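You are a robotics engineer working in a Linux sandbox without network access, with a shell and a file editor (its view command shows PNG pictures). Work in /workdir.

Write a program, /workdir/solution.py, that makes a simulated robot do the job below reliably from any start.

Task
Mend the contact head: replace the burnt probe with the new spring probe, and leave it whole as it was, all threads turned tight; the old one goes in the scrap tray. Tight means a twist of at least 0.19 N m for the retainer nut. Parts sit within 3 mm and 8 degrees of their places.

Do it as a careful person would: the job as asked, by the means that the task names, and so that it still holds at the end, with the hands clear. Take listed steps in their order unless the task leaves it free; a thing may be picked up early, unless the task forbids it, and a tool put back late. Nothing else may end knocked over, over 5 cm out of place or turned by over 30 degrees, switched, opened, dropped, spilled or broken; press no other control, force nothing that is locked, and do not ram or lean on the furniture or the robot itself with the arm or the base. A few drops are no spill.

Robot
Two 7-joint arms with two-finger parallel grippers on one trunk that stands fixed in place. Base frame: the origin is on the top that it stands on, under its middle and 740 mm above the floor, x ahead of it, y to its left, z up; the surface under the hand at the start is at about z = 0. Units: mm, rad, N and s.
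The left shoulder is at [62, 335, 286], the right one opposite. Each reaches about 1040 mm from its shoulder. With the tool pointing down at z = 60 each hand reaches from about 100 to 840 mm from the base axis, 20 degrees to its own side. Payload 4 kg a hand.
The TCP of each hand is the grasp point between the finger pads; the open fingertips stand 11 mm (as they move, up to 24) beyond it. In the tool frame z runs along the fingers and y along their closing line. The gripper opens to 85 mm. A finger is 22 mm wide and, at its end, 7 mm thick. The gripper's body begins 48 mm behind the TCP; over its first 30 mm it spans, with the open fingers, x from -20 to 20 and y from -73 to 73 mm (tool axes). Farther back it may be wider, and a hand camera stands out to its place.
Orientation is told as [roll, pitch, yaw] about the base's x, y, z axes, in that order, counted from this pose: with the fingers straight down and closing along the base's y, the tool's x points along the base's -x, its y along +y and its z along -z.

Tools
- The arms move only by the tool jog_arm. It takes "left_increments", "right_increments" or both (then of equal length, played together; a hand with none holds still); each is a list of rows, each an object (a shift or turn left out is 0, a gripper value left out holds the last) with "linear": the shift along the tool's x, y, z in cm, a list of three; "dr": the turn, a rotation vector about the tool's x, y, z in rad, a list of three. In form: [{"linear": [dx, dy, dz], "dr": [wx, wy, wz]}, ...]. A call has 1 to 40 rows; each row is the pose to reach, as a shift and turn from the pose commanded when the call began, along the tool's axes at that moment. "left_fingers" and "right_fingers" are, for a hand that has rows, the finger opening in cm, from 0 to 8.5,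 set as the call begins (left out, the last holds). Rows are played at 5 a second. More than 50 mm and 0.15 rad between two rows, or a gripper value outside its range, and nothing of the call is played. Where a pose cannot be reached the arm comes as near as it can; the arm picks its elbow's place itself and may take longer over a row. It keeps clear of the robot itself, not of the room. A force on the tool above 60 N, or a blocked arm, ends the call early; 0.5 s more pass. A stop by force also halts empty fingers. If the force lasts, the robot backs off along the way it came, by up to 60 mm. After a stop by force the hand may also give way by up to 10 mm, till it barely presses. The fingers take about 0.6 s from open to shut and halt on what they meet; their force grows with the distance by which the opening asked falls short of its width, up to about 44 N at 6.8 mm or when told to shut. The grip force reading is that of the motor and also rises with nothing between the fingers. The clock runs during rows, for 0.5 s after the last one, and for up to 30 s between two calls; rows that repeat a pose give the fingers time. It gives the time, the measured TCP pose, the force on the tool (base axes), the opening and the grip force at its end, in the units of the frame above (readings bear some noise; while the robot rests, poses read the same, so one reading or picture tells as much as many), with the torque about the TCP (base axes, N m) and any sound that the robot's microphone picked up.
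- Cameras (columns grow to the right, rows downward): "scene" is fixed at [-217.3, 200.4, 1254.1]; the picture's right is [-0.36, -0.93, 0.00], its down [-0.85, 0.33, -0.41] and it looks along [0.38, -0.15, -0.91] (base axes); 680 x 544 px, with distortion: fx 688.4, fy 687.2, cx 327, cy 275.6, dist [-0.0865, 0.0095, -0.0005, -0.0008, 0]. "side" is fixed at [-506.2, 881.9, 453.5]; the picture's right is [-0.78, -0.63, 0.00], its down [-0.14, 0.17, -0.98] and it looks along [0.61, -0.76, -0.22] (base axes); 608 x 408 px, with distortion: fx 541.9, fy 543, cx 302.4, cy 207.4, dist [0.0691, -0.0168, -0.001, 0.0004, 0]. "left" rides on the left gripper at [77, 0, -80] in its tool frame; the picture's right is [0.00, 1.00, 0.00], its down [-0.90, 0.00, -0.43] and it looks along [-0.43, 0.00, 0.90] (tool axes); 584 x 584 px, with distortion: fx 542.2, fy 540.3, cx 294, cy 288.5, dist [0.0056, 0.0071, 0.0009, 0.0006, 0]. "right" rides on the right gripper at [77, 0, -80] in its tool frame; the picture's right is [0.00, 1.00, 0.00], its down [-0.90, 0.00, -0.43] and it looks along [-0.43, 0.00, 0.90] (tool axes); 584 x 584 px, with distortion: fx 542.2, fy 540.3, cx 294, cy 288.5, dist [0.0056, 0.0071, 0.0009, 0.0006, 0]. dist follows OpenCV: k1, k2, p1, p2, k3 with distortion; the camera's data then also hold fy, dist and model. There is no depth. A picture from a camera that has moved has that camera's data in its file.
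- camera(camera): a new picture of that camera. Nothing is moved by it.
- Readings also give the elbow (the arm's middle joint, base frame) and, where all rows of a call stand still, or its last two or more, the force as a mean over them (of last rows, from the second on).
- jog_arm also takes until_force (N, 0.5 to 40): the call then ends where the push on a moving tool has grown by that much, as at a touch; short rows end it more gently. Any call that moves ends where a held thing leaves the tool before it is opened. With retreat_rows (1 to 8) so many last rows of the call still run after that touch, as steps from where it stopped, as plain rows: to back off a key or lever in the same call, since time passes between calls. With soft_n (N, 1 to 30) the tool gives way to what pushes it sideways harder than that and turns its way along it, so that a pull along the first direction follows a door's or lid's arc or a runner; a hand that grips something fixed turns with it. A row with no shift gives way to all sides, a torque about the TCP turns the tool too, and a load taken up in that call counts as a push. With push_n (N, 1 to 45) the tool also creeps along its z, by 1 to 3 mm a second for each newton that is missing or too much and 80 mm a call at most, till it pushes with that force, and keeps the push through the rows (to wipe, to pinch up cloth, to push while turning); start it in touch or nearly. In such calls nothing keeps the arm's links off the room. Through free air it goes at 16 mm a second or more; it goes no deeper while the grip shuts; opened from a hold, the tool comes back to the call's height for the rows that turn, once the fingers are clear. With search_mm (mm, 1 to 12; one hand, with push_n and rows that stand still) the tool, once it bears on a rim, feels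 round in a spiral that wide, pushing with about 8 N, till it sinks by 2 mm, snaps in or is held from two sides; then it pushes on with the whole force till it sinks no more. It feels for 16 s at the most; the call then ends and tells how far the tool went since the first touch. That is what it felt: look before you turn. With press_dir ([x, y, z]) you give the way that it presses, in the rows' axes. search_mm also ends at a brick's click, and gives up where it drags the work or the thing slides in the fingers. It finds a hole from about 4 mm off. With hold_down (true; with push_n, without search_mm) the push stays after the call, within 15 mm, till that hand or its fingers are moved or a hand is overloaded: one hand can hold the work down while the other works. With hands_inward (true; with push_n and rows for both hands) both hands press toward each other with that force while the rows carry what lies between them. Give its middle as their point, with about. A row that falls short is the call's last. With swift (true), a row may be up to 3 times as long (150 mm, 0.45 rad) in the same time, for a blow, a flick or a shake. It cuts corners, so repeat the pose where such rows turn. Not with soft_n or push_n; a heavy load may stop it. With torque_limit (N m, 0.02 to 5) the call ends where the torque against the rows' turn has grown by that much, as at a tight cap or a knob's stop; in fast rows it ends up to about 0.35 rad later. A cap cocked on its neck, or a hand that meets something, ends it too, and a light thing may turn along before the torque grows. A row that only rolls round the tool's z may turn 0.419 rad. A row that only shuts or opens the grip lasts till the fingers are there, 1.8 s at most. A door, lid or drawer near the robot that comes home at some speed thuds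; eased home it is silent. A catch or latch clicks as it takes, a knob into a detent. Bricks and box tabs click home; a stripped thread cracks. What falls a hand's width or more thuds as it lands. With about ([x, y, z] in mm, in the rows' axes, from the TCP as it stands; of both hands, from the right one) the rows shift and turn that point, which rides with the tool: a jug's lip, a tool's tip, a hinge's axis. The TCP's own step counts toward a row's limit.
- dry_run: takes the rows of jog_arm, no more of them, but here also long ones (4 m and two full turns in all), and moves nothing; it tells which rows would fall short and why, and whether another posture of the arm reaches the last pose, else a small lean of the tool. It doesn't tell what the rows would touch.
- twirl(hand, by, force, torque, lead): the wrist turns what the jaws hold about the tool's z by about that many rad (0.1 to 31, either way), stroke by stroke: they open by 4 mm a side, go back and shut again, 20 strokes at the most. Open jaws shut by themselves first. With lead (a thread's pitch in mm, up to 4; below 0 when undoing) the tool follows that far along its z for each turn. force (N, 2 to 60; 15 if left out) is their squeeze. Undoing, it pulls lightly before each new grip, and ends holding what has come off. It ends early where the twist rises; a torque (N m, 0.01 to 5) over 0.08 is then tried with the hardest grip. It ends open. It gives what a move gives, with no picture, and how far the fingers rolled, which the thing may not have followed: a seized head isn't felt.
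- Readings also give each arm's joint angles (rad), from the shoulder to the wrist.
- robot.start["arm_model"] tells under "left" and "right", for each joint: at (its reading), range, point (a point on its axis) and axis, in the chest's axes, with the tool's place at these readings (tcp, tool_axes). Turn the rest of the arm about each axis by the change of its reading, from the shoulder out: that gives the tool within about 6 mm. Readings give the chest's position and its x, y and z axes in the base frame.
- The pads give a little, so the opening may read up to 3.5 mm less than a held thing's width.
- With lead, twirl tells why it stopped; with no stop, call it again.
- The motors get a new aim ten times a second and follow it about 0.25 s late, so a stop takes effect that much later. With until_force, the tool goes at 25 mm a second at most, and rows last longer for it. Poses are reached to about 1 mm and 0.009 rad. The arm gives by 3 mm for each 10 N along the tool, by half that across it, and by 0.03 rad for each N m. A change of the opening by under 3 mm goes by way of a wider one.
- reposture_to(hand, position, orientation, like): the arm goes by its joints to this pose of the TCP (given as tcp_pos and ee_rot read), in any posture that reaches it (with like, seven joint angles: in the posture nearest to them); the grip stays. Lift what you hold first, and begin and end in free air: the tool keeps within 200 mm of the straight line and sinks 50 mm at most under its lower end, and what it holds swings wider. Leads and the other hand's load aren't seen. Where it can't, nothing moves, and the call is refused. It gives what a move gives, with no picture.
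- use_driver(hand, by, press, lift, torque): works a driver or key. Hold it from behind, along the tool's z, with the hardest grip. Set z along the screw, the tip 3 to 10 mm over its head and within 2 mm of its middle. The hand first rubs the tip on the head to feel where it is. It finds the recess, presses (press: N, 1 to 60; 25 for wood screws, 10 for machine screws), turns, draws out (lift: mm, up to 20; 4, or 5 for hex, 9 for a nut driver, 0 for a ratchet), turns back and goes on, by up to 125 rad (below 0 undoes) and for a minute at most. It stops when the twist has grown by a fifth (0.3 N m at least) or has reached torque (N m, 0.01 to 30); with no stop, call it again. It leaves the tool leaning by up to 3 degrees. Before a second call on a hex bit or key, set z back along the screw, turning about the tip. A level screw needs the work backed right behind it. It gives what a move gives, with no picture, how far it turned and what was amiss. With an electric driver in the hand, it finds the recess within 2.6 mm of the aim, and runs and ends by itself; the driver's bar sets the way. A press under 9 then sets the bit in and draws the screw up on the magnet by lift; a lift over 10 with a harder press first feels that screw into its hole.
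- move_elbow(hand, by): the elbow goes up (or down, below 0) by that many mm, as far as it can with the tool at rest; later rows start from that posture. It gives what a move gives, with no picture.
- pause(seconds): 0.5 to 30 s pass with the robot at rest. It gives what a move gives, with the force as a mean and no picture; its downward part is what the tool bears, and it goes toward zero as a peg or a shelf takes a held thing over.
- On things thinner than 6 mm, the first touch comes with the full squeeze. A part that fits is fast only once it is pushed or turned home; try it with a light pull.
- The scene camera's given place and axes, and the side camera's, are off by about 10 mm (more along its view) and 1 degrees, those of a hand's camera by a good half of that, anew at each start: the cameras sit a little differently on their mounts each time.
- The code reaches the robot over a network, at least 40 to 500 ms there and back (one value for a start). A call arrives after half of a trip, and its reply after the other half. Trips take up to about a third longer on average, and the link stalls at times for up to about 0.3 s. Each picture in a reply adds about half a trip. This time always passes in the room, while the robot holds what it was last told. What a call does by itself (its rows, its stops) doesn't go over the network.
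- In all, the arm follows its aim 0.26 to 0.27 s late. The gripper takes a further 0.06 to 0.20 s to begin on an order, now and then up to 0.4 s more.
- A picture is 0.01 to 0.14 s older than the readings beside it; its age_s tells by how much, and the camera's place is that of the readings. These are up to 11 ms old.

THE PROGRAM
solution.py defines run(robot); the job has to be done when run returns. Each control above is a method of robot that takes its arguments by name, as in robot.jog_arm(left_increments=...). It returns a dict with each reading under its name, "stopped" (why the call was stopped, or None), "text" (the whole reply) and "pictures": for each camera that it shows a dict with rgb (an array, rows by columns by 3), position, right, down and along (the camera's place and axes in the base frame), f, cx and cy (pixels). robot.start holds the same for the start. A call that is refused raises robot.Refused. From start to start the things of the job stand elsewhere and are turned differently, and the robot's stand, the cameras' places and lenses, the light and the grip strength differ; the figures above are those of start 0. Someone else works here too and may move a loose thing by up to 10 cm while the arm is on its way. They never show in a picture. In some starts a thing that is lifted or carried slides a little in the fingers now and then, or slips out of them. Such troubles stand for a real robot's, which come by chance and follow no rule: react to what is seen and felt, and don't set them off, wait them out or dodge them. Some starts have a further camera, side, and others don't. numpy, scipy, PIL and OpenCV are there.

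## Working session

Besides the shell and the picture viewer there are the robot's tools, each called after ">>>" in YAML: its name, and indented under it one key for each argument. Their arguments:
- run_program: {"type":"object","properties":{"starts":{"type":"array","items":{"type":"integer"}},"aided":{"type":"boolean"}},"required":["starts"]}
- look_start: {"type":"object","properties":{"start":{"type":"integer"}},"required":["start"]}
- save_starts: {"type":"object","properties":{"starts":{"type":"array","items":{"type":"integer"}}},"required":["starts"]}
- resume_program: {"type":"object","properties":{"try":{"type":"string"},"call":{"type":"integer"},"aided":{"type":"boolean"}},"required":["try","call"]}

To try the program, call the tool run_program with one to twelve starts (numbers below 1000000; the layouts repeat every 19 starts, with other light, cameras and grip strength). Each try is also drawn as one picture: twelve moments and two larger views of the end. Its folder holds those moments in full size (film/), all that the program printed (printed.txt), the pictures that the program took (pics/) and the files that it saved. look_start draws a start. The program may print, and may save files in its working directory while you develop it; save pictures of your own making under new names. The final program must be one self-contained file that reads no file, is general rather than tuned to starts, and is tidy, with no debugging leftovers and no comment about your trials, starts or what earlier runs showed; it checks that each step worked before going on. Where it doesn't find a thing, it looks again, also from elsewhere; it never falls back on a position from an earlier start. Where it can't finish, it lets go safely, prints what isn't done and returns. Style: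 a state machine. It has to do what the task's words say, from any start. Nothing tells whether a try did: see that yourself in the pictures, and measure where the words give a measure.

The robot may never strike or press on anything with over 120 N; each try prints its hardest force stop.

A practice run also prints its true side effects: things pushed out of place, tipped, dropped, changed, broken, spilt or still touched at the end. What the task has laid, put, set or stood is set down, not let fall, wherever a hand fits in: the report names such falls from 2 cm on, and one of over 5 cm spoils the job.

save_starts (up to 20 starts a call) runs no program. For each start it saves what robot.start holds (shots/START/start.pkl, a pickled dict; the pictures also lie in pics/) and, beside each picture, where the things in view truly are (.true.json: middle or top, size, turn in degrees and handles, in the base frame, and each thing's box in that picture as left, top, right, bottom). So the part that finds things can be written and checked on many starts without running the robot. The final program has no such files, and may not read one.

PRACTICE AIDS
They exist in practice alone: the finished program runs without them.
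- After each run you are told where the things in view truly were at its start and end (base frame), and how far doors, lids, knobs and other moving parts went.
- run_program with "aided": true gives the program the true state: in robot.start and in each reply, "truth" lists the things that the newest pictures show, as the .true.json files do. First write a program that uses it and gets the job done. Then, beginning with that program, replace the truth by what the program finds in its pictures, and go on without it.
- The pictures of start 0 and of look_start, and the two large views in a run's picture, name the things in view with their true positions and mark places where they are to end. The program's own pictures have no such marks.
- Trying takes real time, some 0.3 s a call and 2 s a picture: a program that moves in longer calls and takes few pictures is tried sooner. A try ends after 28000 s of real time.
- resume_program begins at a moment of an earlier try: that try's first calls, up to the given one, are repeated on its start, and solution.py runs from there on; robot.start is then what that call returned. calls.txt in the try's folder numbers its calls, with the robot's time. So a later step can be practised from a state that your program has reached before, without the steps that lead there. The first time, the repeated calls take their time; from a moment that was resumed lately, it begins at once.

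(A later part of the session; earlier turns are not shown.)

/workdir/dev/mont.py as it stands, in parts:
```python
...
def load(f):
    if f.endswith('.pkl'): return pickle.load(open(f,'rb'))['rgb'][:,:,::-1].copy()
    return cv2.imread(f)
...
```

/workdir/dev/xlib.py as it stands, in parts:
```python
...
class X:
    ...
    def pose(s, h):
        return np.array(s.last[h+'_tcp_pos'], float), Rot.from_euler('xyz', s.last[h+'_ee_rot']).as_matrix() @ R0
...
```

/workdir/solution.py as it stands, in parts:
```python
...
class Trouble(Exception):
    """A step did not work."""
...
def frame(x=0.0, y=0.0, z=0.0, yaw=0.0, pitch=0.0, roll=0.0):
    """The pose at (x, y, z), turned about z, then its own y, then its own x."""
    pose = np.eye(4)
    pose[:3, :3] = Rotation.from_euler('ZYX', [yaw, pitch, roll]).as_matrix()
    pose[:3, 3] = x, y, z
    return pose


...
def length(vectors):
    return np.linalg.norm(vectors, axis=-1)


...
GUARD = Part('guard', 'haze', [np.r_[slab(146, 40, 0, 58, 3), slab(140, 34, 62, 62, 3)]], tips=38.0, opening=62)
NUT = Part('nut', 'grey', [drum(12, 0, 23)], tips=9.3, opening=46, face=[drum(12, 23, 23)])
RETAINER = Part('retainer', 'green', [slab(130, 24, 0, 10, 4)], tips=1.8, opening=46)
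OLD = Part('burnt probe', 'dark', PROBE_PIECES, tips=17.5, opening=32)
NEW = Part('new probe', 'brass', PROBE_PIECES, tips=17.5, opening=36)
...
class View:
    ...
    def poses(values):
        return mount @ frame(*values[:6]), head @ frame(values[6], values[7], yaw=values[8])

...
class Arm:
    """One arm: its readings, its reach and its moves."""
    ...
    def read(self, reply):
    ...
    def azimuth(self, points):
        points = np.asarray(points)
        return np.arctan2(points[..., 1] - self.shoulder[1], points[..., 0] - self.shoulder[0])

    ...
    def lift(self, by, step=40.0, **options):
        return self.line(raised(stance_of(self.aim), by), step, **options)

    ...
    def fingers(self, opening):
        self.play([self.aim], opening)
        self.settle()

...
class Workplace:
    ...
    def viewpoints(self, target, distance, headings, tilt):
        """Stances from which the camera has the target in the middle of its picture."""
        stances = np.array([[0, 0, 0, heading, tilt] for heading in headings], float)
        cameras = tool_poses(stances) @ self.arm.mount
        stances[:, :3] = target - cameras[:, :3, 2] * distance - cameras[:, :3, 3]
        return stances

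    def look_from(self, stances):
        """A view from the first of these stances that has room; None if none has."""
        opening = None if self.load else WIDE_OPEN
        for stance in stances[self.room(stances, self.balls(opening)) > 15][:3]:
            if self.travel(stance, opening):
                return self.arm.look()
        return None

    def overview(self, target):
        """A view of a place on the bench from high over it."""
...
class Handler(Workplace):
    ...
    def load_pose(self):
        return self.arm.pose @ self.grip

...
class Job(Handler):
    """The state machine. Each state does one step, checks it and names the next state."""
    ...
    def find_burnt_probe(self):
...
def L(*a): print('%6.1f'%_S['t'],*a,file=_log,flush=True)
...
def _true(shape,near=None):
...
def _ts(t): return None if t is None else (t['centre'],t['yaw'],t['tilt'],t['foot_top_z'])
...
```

```bash
cd /workdir && cat dev/hook.py dev/lib.py dev/show.py
```

```text
# ---- development hook
import pickle, time, traceback, functools
np.set_printoptions(precision=2, suppress=True, linewidth=220)
_log=open('log.txt','w'); _S=dict(t=0,job=None,truth=None,n=0,pics=[])
def L(*a): print('%6.1f'%_S['t'],*a,file=_log,flush=True)
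_NAMES={'guard':'probe guard','nut':'retainer nut','retainer':'probe retainer','burnt probe':'burnt probe','new probe':'spring probe','scrap tray':'scrap tray','spares block':'spares block'}
def _true(shape,near=None):
    if not _S['truth'] or shape.name not in _NAMES: return None
    c=[t for t in _S['truth'] if t['name']==_NAMES[shape.name] and 'foot_top_z' in t]
    if shape is NEW:
        j=_S['job']; h=inverse(j.where[HEAD]); k=[]
        for t in c:
            p=moved(h,t['centre'])
            if abs(p[1])<2 and abs(t['foot_top_z'][0]-32)<2 and any(abs(p[0]-x)<2 and x!=j.socket for x in SOCKETS): continue
            k.append(t)
        c=k
    return c[0] if c else None
def _ts(t): return None if t is None else (t['centre'],t['yaw'],t['tilt'],t['foot_top_z'])
def _inhand(r):
    j=_S['job']
    if not j.load or not r.get('truth'): return ''
    keep=_S['truth']; _S['truth']=r['truth']; t=_true(j.load); _S['truth']=keep
    if not t: return ''
    h=j.arm.side; R=Rotation.from_euler('xyz',r[h+'_ee_rot']).as_matrix()@READING_AXES
    return 'IN%s tilt %s'%(np.round(R.T@(np.array(t['centre'])-r[h+'_tcp_pos']),1),t['tilt'])
class _R:
    def __init__(s,r): s.r=r; s.start=r.start; s.Refused=r.Refused; _S['truth']=r.start.get('truth')
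    def __getattr__(s,name):
        def f(**kw):
            _S['n']+=1
            try: r=getattr(s.r,name)(**kw)
            except s.r.Refused as e: L('REFUSED',name,str(e)[:300]); raise
            if 'time' in r: _S['t']=r['time']
            if name=='camera': _S['truth']=r.get('truth'); _S['pic']=r['pictures'][kw['camera']]
            else:
                h=_S['job'].arm.side
                extra=[l for l in r['text'].split('\n') if l and not l.startswith(('left_','right_','chest','time','left joints','right joints'))]
                opts={k:(v if 'incre' not in k else len(v)) for k,v in kw.items() if k not in('like','orientation','position')}
                if name!='pause' or extra or abs(r[h+'_moment'][2])>0.1: L('   #%d'%_S['n'],name,opts,r[h+'_tcp_pos'],_inhand(r),'w',r[h+'_width'],'F',r[h+'_force'],'Mz',r[h+'_moment'][2],'q',np.array(r[h+'_joint angles'])[[1,2,6]],extra or '')
            return r
        return f
_look=Arm.look
def look(self):
    v=_look(self); j=_S['job']
    _S['pics'].append(dict(n=_S['n'],picture={k:x for k,x in _S['pic'].items() if k!='rgb'},tool=self.pose.copy(),width=self.width,side=self.side,mount=self.mount.copy(),truth=_S['truth'],state=_S.get('state'),
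        where={k.name:p.copy() for k,p in j.where.items()},load=j.load and j.load.name,grip=j.grip))
    v.n=_S['n']; L('  look #%d'%_S['n'],self.stance); return v
Arm.look=look
def _wrap(cls,name,after):
    f=getattr(cls,name)
    @functools.wraps(f)
    def g(self,*a,**k):
        t=time.process_time(); r=f(self,*a,**k); after(self,r,*a,**k); return r
    setattr(cls,name,g)
def _ps(p): return None if p is None else np.r_[p[:3,3],np.degrees(yaw_of(p))]
_wrap(Workplace,'confirm',lambda s,r,shape,pose,view,*a,**k:L('  confirm',shape.name,'exp',_ps(pose),'got',_ps(r),'share %.2f'%_S['share'],'TRUE',_ts(_true(shape))))
_wrap(Workplace,'spot',lambda s,r,shape,*a,**k:L('  spot',shape.name,_ps(r),'score %.2f share %.2f'%(_S['score'],_S.get('share',0)),'TRUE',_ts(_true(shape))))
_wrap(Workplace,'travel',lambda s,r,goal,*a,**k:r or L('  NO WAY',goal))
_wrap(Job,'brassiness',lambda s,r:L('  brass',r))
def _gs(g): return np.r_[g[0,3],g[2,3],np.arctan2(g[0,2],-g[2,2])]
_rg=refine_grip
def refine_grip(part,grip,view,*a,**k):
    g,share=_rg(part,grip,view,*a,**k); t=_true(part); mid=[0,0,part.size[2]/2]
    L('  grip',part.name,'was',_gs(grip),'fit',_gs(g),'share %.2f'%share,'centre was',moved(view.tool@grip,mid),'fit',moved(view.tool@g,mid),'TRUE',_ts(t)); return g,share
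_search,_align,_cal=search,align,calibrate
def search(*a,**k):
    r=_search(*a,**k); _S['score']=r[1]; _S['share']=0
    if len(a[1])>2: L('  search',_ps(r[0]),'%.2f'%r[1])
    return r
def align(*a,**k):
    r=_align(*a,**k); _S['share']=r[1]; return r
def calibrate(arm,head,views):
    r=_cal(arm,head,views); L('  calibrate',len(views),_ps(r[0]),'share %.2f'%r[1],arm.mount[:3,3],'TRUE',_ts(_true(RETAINER))); return r
def _state(name):
    f=getattr(Job,name)
    @functools.wraps(f)
    def g(self):
        _S['state']=name; L('STATE',name)
        try: return f(self)
        except Trouble as e: L('TROUBLE',name,e); _S.setdefault('troubles',[]).append('%s: %s'%(name,e)); raise
    setattr(Job,name,g)
for _n in 'find_head choose_arm survey calibrate_camera remove_guard undo_nut remove_nut remove_retainer find_burnt_probe scrap_burnt_probe fit_new_probe fit_retainer fit_nut tighten_nut fit_guard check_guard finish'.split():
    if hasattr(Job,_n): _state(_n)
_confirm=Workplace.confirm
def _aided_confirm(s,shape,pose,view):
    r=_confirm(s,shape,pose,view); t=_true(shape)
    if shape is GUARD and t and t['tilt']<3 and length(np.array(t['centre'][:2])-pose[:2,3])<10:
        return frame(*t['centre'][:2],0,yaw_of(pose)+wrap(np.radians(t['yaw'])-yaw_of(pose),np.pi))
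    return r
Workplace.confirm=_aided_confirm
def run(robot):
    r=_R(robot); j=Job(r); _S['job']=j
    try: j.run()
    except Exception as e:
        L(traceback.format_exc()); print('EXC',_S.get('state'),repr(e)[:200])
        try:
            j.arm.look(); j.load=None; p=j.arm.stance[:3].copy(); j.arm.lift(40); j.arm.fingers(85); j.arm.look(); j.overview(p)
            for d in (-1.5,0,1.5): j.look_from(j.viewpoints(np.r_[p[:2],0],260,[j.arm.azimuth(p)+d],0.0))
            L('END TRUTH',[(t['name'],_ts(t)) for t in _S['truth'] or [] if 'tilt' in t])
        except Exception: L(traceback.format_exc())
    pickle.dump(_S['pics'],open('pics.pkl','wb'))
    print(_S['t'],_S['n'],_S.get('troubles',''))
import sys; sys.path.insert(0,'/workdir/dev')
from data import *
import os
_src=''.join(open('/workdir/src/'+f).read() for f in sorted(os.listdir('/workdir/src')) if f[1]=='_' and f.endswith('.py'))
open('/tmp/_sol.py','w').write(_src)
exec(compile(_src,'/tmp/_sol.py','exec'))
import mont
NOMINAL=np.eye(4); NOMINAL[:3,:3]=Cn; NOMINAL[:3,3]=cn
class FakeArm:
    def __init__(s): s.mount=NOMINAL.copy()
def mkview(x,arm):
    arm.pose=x['tool']; arm.width=x['width']; v=View(x['picture'],arm); v.rgb=x['picture']['rgb']; v.x=x; return v
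def draw(v,items,im=None):
    im=v.rgb[:,:,::-1].copy() if im is None else im
    for pieces,pose in items:
        for p in pieces:
            f=v.project(moved(pose,p)).astype(np.float32); h=cv2.convexHull(f)
            cv2.polylines(im,[np.round(h*16).astype(np.int32)],True,(0,0,255),1,cv2.LINE_AA,4)
    return im
def old9(f,arm):
    p=pickle.load(open(glob.glob('/workdir/runs/'+f)[0],'rb')); c,C=cam(p); T=np.eye(4); T[:3,:3]=C@Cn.T; T[:3,3]=c-np.array([0.6,-1.1,0.7])-T[:3,:3]@cn
    return mkview(dict(picture=p,tool=T,width=p['last']['right_width'],truth=p['truth']),arm)
def tpose(t): return frame(t['centre'][0],t['centre'][1],t['foot_top_z'][0],np.radians(t['yaw']))
def tfind(truth,name): return [t for t in truth if t['name']==name and 'centre' in t]
SHAPES={s.name:s for s in (GUARD,NUT,RETAINER,OLD,NEW,TRAY,BLOCK,HEAD,LEAFLET)}
TNAMES={'guard':'probe guard','nut':'retainer nut','retainer':'probe retainer','burnt probe':'burnt probe','new probe':'spring probe','scrap tray':'scrap tray','spares block':'spares block'}
def runpics(d):
    d=glob.glob('/workdir/runs/'+d)[0]; xs=pickle.load(open(d+'/pics.pkl','rb'))
    fs=[f for f in sorted(glob.glob(d+'/pics/*.png'),key=lambda f:int(os.path.basename(f).split('_')[0])) if not os.path.basename(f).startswith('000') and ('right' in f or 'left' in f)]
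    fs=fs[-len(xs):] if len(fs)!=len(xs) else fs
    for x,f in zip(xs,fs): x['file']=f; x['run']=os.path.basename(d)
    return {x['n']:x for x in xs}
def view_of(x,mount=None):
    a=FakeArm(); a.mount=x['mount'] if mount is None else mount
    y=dict(x); y['picture']=dict(x['picture'],rgb=cv2.imread(x['file'])[:,:,::-1].copy()); return mkview(y,a)
def others_of(x,skip): return [p for k,pose in x['where'].items() if k!=skip for p in SHAPES[k].at(pose)]
def gray(a): return (np.clip(a,0,1)*255).astype(np.uint8)[:,:,None].repeat(3,2)
def label(im,t): im=np.ascontiguousarray(im); cv2.putText(im,t,(5,18),0,0.6,(0,0,255),1); return im
exec(open('/workdir/dev/lib.py').read())
ims=[]; cols=4; sc=0.8
for a in sys.argv[1:]:
    if a.startswith('c='): cols=int(a[2:]); continue
    if a.startswith('s='): sc=float(a[2:]); continue
    d,ns=a.split(':'); P=runpics(d)
    for n in ns.split(','):
        w=n.endswith('w'); n=int(n.rstrip('w')); x=P[n] if n>=0 else list(P.values())[n]
        ims.append(label(gray(view_of(x).warm.astype(float)*5+0.2) if w else cv2.imread(x['file']),'%s #%d %s'%(x['run'],x['n'],x['state'])))
mont.mont(ims,'/workdir/v/m.png',cols,sc)
```

```bash
cd /workdir && ls runs/ | tr '\n' ' ' && ls runs/012_start41 && python3 dev/show.py 011_start28:-1,-2,-3,-4 012_start41:-1,-2,-3,-4 012_start44:-1,-2,-3,-4 c=4 s=0.7 && tail -n 25 runs/012_start44/log.txt | cut -c1-330
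```

```text
002_start9 003_start9 004_start9 005_start9 006_start9 007_start7 008_start9 009_start13 009_start5 009_start9 010_start19 010_start20 010_start21 010_start22 010_start24 010_start25 010_start27 010_start30 010_start31 010_start33 010_start34 010_start35 011_start19 011_start28 012_start39 012_start40 012_start41 012_start42 012_start43 012_start44 012_start45 012_start46 012_start48 012_start49 012_start53 012_start54 calls.txt
film
film.png
log.txt
pics
pics.pkl
printed.txt
solution.py
           ~~~~~~~~~^^^^^^^^^^^^^^^^^^^^^^^^^^^^^^^^^^^^^^^^^^^^^^^^^^
  File "solution.py", line 642, in line
    return self.follow([[stance_of(self.aim), goal]], step, **options)
           ~~~~~~~~~~~^^^^^^^^^^^^^^^^^^^^^^^^^^^^^^^^^^^^^^^^^^^^^^^^
  File "solution.py", line 639, in follow
    return self.play(poses or [tool_poses(legs[-1][-1])], **options)
           ~~~~~~~~~^^^^^^^^^^^^^^^^^^^^^^^^^^^^^^^^^^^^^^^^^^^^^^^^
  File "solution.py", line 622, in play
    raise Trouble(f'the {self.side} arm was stopped: {reply["stopped"]}')
<run_path>.Trouble: the right arm was stopped: stopped in row 4 (right hand): the held thing left the tool; the commanded pose is now the measured one

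 102.4   look #48 [470.1 -10.7 174.1   0.   -0. ]
 104.0    #49 jog_arm {'right_increments': 4} [470.3, -11.6, 214.4]  w 0.0 F [0.6, -0.1, 0.2] Mz -0.04 q [ 0.59  0.47 -0.44] 
 105.3    #50 jog_arm {'right_increments': 1, 'right_fingers': 8.5} [470.3, -11.6, 214.1]  w 85.1 F [0.9, -0.5, 0.1] Mz -0.03 q [ 0.59  0.47 -0.44] 
 107.5   look #53 [470.3 -11.6 214.1   0.   -0. ]
 110.4    #54 jog_arm {'right_increments': 9, 'right_fingers': 8.5} [444.4, -34.4, 338.7]  w 85.1 F [-0.7, -0.4, -1.0] Mz 0.0 q [0.12 0.38 0.08] 
 111.5   look #56 [444.5  -34.5  338.5    0.66   0.44]
 115.6    #57 jog_arm {'right_increments': 15, 'right_fingers': 8.5} [489.8, -37.8, 158.2]  w 85.1 F [0.1, 0.3, 0.6] Mz 0.0 q [ 0.67  0.58 -1.11] 
 116.7    #58 move_elbow {'hand': 'right', 'by': 200} [489.9, -37.8, 158.4]  w 85.1 F [0.2, 1.1, 0.6] Mz 0.0 q [ 0.66  0.5  -1.16] ['right hand out of reach, approached as far as the arm can: row 1']
 117.7   look #60 [489.9  -37.8  158.3   -0.84  -0.  ]
 121.7    #61 jog_arm {'right_increments': 14, 'right_fingers': 8.5} [499.4, 6.9, 159.0]  w 85.1 F [0.0, 0.6, -0.3] Mz -0.01 q [0.7  0.09 0.06] 
 122.8   look #63 [499.4    7.   159.1    0.66   0.  ]
 126.7    #64 jog_arm {'right_increments': 14, 'right_fingers': 8.5} [455.0, 19.5, 158.3]  w 85.1 F [0.0, 0.1, -0.1] Mz 0.01 q [ 0.67 -0.31  1.27] 
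 127.8   look #66 [455.    19.5  158.2    2.16   0.  ]
 127.8 END TRUTH [('spring probe', ([418.0, -10.0, 55.0], 0.0, 0, [32.0, 78.0])), ('spring probe', ([444.0, -10.0, 55.0], 0.0, 0, [32.0, 78.0])), ('spring probe', ([499.0, 47.0, 23.0], 144.0, 0, [0.0, 46.0])), ('spring probe', ([522.0, -10.0, 55.0], 0.0, 0, [32.0, 78.0])), ('probe retainer', ([470.0, -10.0, 67.0], 0.0, 0, [62.0,
```

View /workdir/v/m.png

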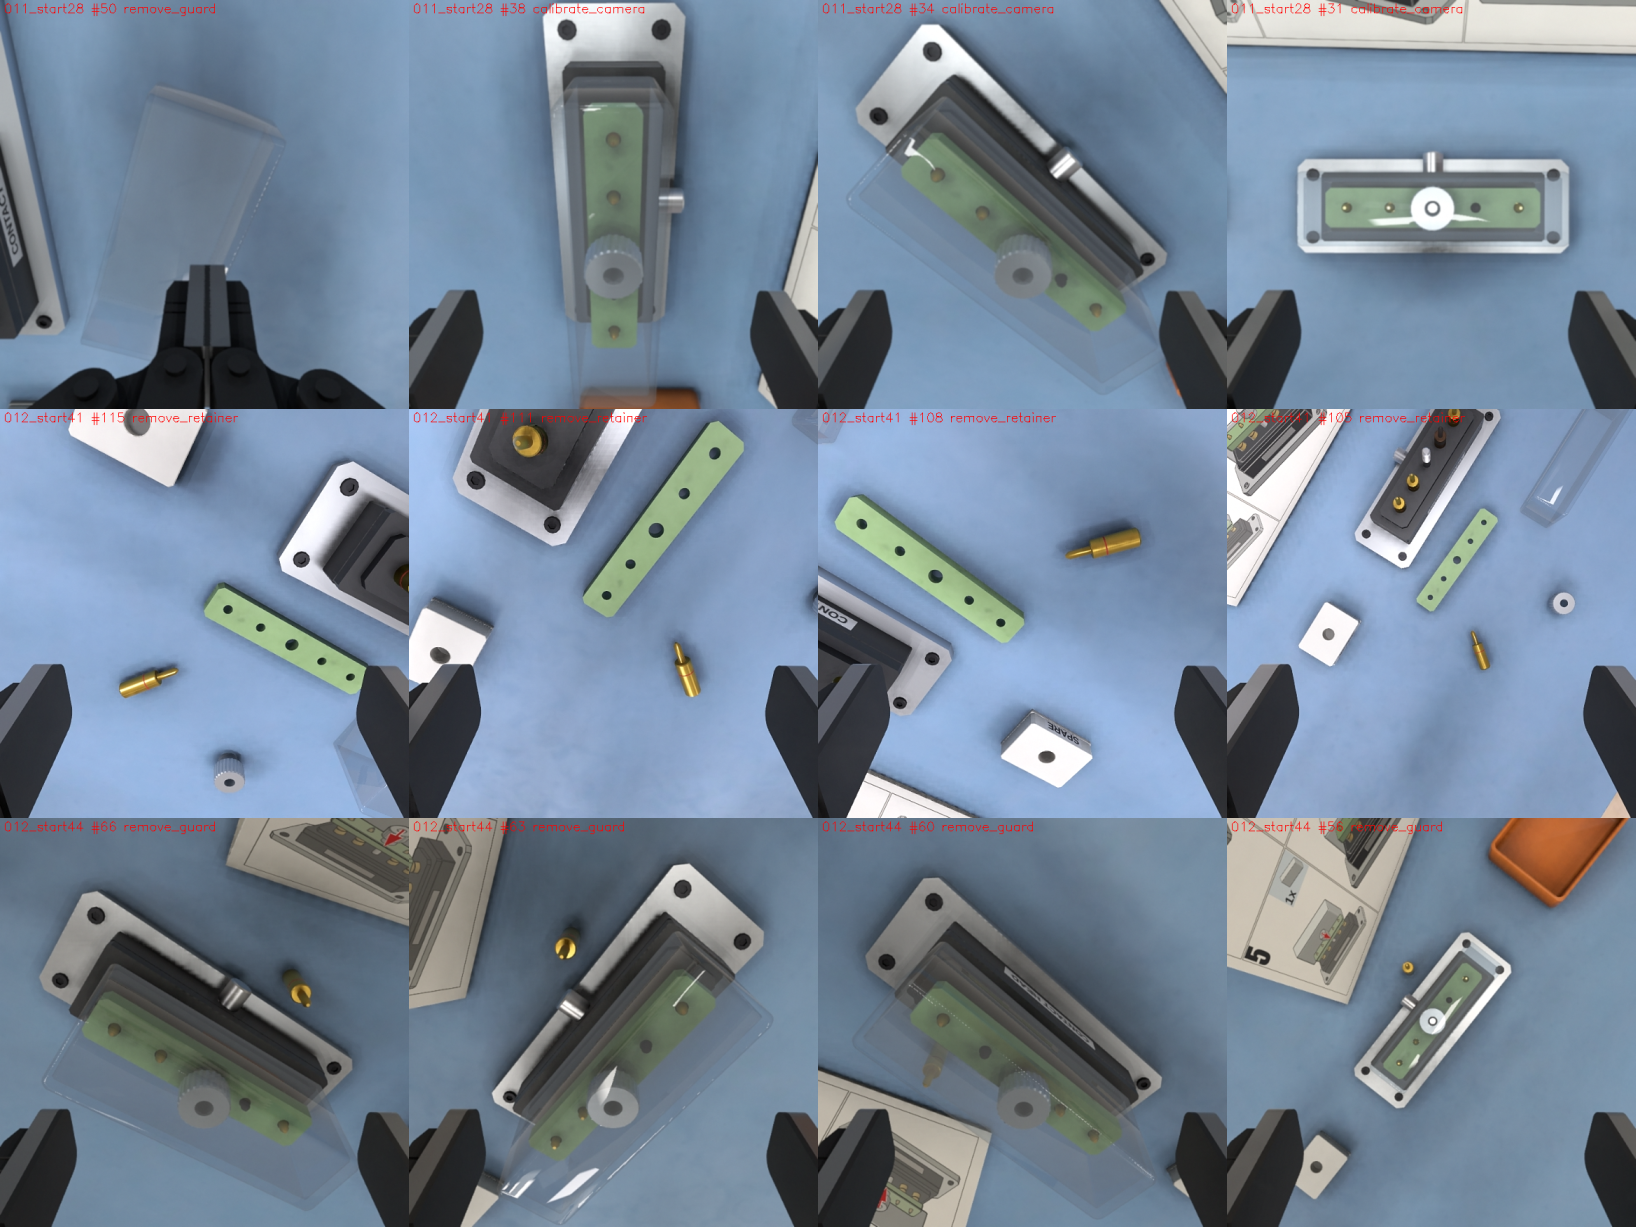

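```bash
cd /workdir && python3 - <<'E'
import json,glob
z=set()
for f in glob.glob('shots/*/pics/*scene*.true.json')+glob.glob('shots/*/*scene*.true.json'):
    d=json.load(open(f)); d=d if isinstance(d,list) else d.get('things',d)
    for t in d:
        if t['name']=='spring probe': z.add(tuple(t.get('foot_top_z',())))
print(z)
print([ (t['name'],{k:v for k,v in t.items() if k not in('name',)}) for t in d][:20])
E
grep -h "END TRUTH" runs/012_start41/log.txt runs/012_start54/log.txt | cut -c1-1200; grep -h "twirl" -A3 runs/012_start39/log.txt | tail -n 12 | cut -c1-420
```

```text
{(0.0, 46.0), (32.0, 78.0)}
[('spring probe', {'centre': [290.0, 182.0, 55.0], 'size': [12.0, 12.0, 46.0], 'yaw': -90.0, 'tilt': 0, 'foot_top_z': [32.0, 78.0]}), ('spring probe', {'centre': [290.0, 156.0, 55.0], 'size': [12.0, 12.0, 46.0], 'yaw': -90.0, 'tilt': 0, 'foot_top_z': [32.0, 78.0]}), ('spring probe', {'centre': [219.0, 190.0, 23.0], 'size': [12.0, 12.0, 46.0], 'yaw': -150.0, 'tilt': 0, 'foot_top_z': [0.0, 46.0], 'box': [272, 323, 279, 339]}), ('spring probe', {'centre': [290.0, 78.0, 55.0], 'size': [12.0, 12.0, 46.0], 'yaw': -90.0, 'tilt': 0, 'foot_top_z': [32.0, 78.0]}), ('probe retainer', {'centre': [290.0, 130.0, 67.0], 'size': [130.0, 24.0, 10.0], 'yaw': -90.0, 'tilt': 0, 'foot_top_z': [62.0, 72.0], 'box': [296, 291, 350, 338]}), ('retainer nut', {'centre': [290.0, 130.0, 83.0], 'size': [25.0, 25.0, 23.0], 'yaw': -90.0, 'tilt': 0, 'foot_top_z': [72.0, 95.0], 'box': [316, 301, 329, 316]}), ('probe guard', {'centre': [290.0, 130.0, 71.0], 'size': [146.0, 40.0, 62.0], 'yaw': -90.0, 'tilt': 0, 'foot_top_z': [40.0, 102.0], 'box': [289, 278, 357, 349]}), ('burnt probe', {'centre': [290.0, 104.0, 55.0], 'size': [12.0, 12.0, 46.0], 'yaw': -90.0, 'tilt': 0, 'foot_top_z': [32.0, 78.0]}),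 ('scrap tray', {'top': [310.0, -120.0, 4.0], 'size': [114.0, 84.0], 'yaw': -90.0}), ('leaflet', {'centre': [503.0, 122.0, 133.0], 'size': [420.0, 193.0, 265.0], 'yaw': -84.0, 'tilt': 0, 'foot_top_z': [0.0, 265.0], 'box': [291, 128, 496, 356]}), ('scrap tray', {'centre': [310.0, -120.0, 15.0], 'size': [130.0, 100.0, 30.0], 'yaw': -90.0, 'tilt': 0, 'foot_top_z': [0.0, 30.0], 'box': [381, 361, 439, 442]}), ('spares block', {'centre': [290.0, 340.0, 8.0], 'size': [60.0, 44.0, 16.0], 'yaw': -90.0, 'tilt': 0, 'foot_top_z': [0.0, 16.0], 'box': [236, 258, 270, 289]})]
 419.2 END TRUTH [('spring probe', ([518.0, -10.0, 55.0], 0.0, 0, [32.0, 78.0])), ('spring probe', ([544.0, -10.0, 55.0], 0.0, 0, [32.0, 78.0])), ('spring probe', ([433.0, -164.0, 6.0], 142.0, 90, [-2.0, 15.0])), ('probe retainer', ([507.0, -89.0, 5.0], -4.0, 0, [0.0, 10.0])), ('retainer nut', ([526.0, -213.0, 12.0], -156.0, 0, [0.0, 23.0])), ('probe guard', ([666.0, -139.0, 31.0], 0.0, 0, [0.0, 62.0])), ('spares block', ([360.0, -10.0, 8.0], 0.0, 0, [0.0, 16.0])), ('leaflet', ([537.0, 199.0, 133.0], 1.0, 0, [0.0, 265.0])), ('scrap tray', ([820.0, 10.0, 15.0], 0.0, 0, [0.0, 30.0]))]
 498.1 END TRUTH [('spring probe', ([240.0, 132.0, 55.0], -90.0, 0, [32.0, 78.0])), ('spring probe', ([240.0, 106.0, 55.0], -90.0, 0, [32.0, 78.0])), ('spring probe', ([367.0, 124.0, 23.0], 146.0, 0, [0.0, 46.0])), ('probe retainer', ([353.0, -17.0, 5.0], -90.0, 0, [0.0, 10.0])), ('retainer nut', ([336.0, 224.0, 12.0], -103.0, 0, [0.0, 23.0])), ('probe guard', ([112.0, 127.0, 31.0], -90.0, 0, [0.0, 62.0])), ('burnt probe', ([240.0, -32.0, 11.0], -38.0, 77, [-2.0, 23.0])), ('scrap tray', ([260.0, -170.0, 15.0], -90.0, 0, [0.0, 30.0])), ('leaflet', ([500.0, 2.0, 133.0], -92.0, 0, [0.0, 265.0])), ('spares block', ([240.0, 290.0, 8.0], -90.0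, 0, [0.0, 16.0]))]
 294.6    #73 twirl {'hand': 'right', 'by': -31, 'force': 25, 'lead': -1.25} [290.6, 129.8, 111.6]  w 34.9 F [0.2, -0.1, 0.0] Mz -0.03 q [ 0.93 -1.02  2.79] ['fingers rolled: -12.566', 'strokes: 5']
 329.6    #74 twirl {'hand': 'right', 'by': -31, 'force': 25, 'lead': -1.25} [290.8, 130.6, 118.2]  w 23.0 F [0.5, 0.5, 0.4] Mz 0.0 q [ 0.93 -1.04  2.8 ] ['fingers rolled: -6.283', 'strokes: 3', 'stopped: it has come off its thread and is still held']
 330.4    #75 jog_arm {'right_increments': 1, 'right_fingers': 0.0} [290.7, 130.6, 118.1]  w 23.0 F [-0.6, -0.6, -0.1] Mz 0.02 q [ 0.93 -1.04  2.8 ] 
 332.6    #77 jog_arm {'right_increments': 3, 'until_force': 20} [290.1, 129.7, 117.1] IN[ 0.9 -0.2 23.1] tilt 0 w 23.0 F [-0.4, -0.6, -0.7] Mz 0.0 q [ 0.93 -1.04  2.8 ] 
 334.0    #78 jog_arm {'right_increments': 4} [290.4, 129.2, 131.0] IN[ 0.3  0.4 23. ] tilt 1 w 23.0 F [1.2, 0.0, -0.4] Mz 0.0 q [ 0.91 -1.05  2.81] 
--
 702.0    #260 twirl {'hand': 'right', 'by': 31, 'force': 15, 'lead': 1.25, 'torque': 0.3} [290.4, 129.9, 110.0]  w 36.3 F [-0.4, -1.0, 0.4] Mz 0.01 q [ 0.77  0.76 -3.05] ['fingers rolled: 16.057', 'strokes: 6']
 772.9    #261 twirl {'hand': 'right', 'by': 31, 'force': 15, 'lead': 1.25, 'torque': 0.3} [289.8, 130.2, 107.7]  w 35.0 F [-0.1, -0.8, 0.5] Mz -0.01 q [ 0.79  0.79 -3.07] ['fingers rolled: 15.708', 'strokes: 6']
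 807.9    #262 twirl {'hand': 'right', 'by': 31, 'force': 15, 'lead': 1.25, 'torque': 0.3} [289.8, 129.6, 106.6]  w 35.0 F [0.0, -0.2, 0.2] Mz 0.0 q [ 0.68  0.06 -0.92] ['fingers rolled: 3.351', 'strokes: 4', 'stopped: the twist at the wrist rose to the torque asked for']
 809.1    #263 jog_arm {'right_increments': 1, 'right_fingers': 0.0} [289.8, 129.6, 106.6]  w 23.3 F [0.3, 0.7, 0.5] Mz 0.01 q [ 0.68  0.06 -0.92] 
 811.3    #265 jog_arm {'right_increments': 30, 'torque_limit': 0.25} [289.8, 129.6, 106.6]  w 23.3 F [0.1, -0.6, -0.4] Mz -0.08 q [ 0.68  0.07 -0.93] ['stopped in row 3 (right hand): the torque grew by the amount asked; the commanded pose is now the measured one']
 815.6    #269 jog_arm {'right_increments': 1, 'right_fingers': 4.6} [289.8, 129.6, 106.5]  w 46.6 F [0.4, -0.6, -0.4] Mz 0.0 q [ 0.68  0.06 -0.93] 
```

```bash
cd /workdir && cat > dev/drop.py <<'E'

# ---- deliberate drops (practice only)
_rng=np.random.default_rng()
_play=Arm.play
def _dropping_play(self,poses,opening=None,**stops):
    j=_S['job']
    if _S.get('budget') is None or not j.load or 'search_mm' in stops: return _play(self,poses,opening,**stops)
    way=np.cumsum(length(np.diff([self.aim[:3,3]]+[p[:3,3] for p in poses],axis=0)))
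    if way[-1]<_S['budget']:
        _S['budget']-=way[-1]; return _play(self,poses,opening,**stops)
    k=int(np.searchsorted(way,_S['budget'])); _S['budget']=None
    if k and _play(self,poses[:k],opening,**stops): return True
    L('  DROP',j.load.name,'at',self.pose[:3,3]); _S.setdefault('drops',[]).append(j.load.name)
    _play(self,poses[k:k+2],min(85,self.width+(30 if self.width<50 else 14)))
    self.aim=self.pose.copy()
    raise Trouble('dropped on purpose')
Arm.play=_dropping_play
E
cat > dev/collect.py <<'E'

def _truth_pose(j,part):
    t=_true(part)
    return t
def _collect(j):
    for st in (j.find_head,j.choose_arm,j.survey,j.calibrate_camera): st()
    def views(part):
        _S['state']='fallen '+part.name
        p=j.load_pose()[:3,3].copy(); j.load=None; j.on_head.discard(part)
        j.arm.lift(max(0,215-j.arm.stance[2])); j.arm.fingers(85)
        j.overview(p); t=_true(part)
        for d in ((250,0),(-250,0),(0,250),(0,-250)):
            if t is None: j.overview(p+np.r_[d,0]); t=_true(part)
        L('FALLEN',part.name,_ts(t)); print(part.name,_ts(t))
        if t is None: return None
        c=np.array(t['centre']); d=330 if part is GUARD else 250
        for side in range(4):
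            hs=j.arm.azimuth(c)+(side-1.5)*1.3+np.array([0,.35,-.35])
            j.look_from(np.concatenate([j.viewpoints(c,d+k,hs,tilt) for tilt,k in ((-0.15,0),(0.1,0),(0.44,40))]))
        j.where[part]=frame(c[0],c[1],0,np.radians(t['yaw']))
        _S['state']='job'
        return t
    def attempt(part,steps,lo,hi):
        _S['budget']=_rng.uniform(lo,hi)
        try:
            for s in steps: s()
        except Trouble as e:
            L('T',e)
            if j.load is part:
                t=views(part)
                return t is not None and t['centre'][2]<45
            return False
        _S['budget']=None
        return True
    if not attempt(GUARD,[j.remove_guard],50,260): return
    if not attempt(NUT,[j.undo_nut,j.remove_nut],25,220): return
    if not attempt(RETAINER,[j.remove_retainer],15,220): return
    j.find_burnt_probe()
    attempt(OLD,[j.scrap_burnt_probe],30,260)
    attempt(NEW,[j.fit_new_probe],40,230)
Job.run=_collect
E
cat > build.sh <<'E'
#!/bin/bash
cd /workdir
cat src/?_*.py > solution.py
for f in "$@"; do cat dev/$f.py >> solution.py; done
python3 -c "import ast;ast.parse(open('/workdir/solution.py').read())" && wc -l solution.py
E
./build.sh hook drop collect
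```

```text
1534 solution.py
```

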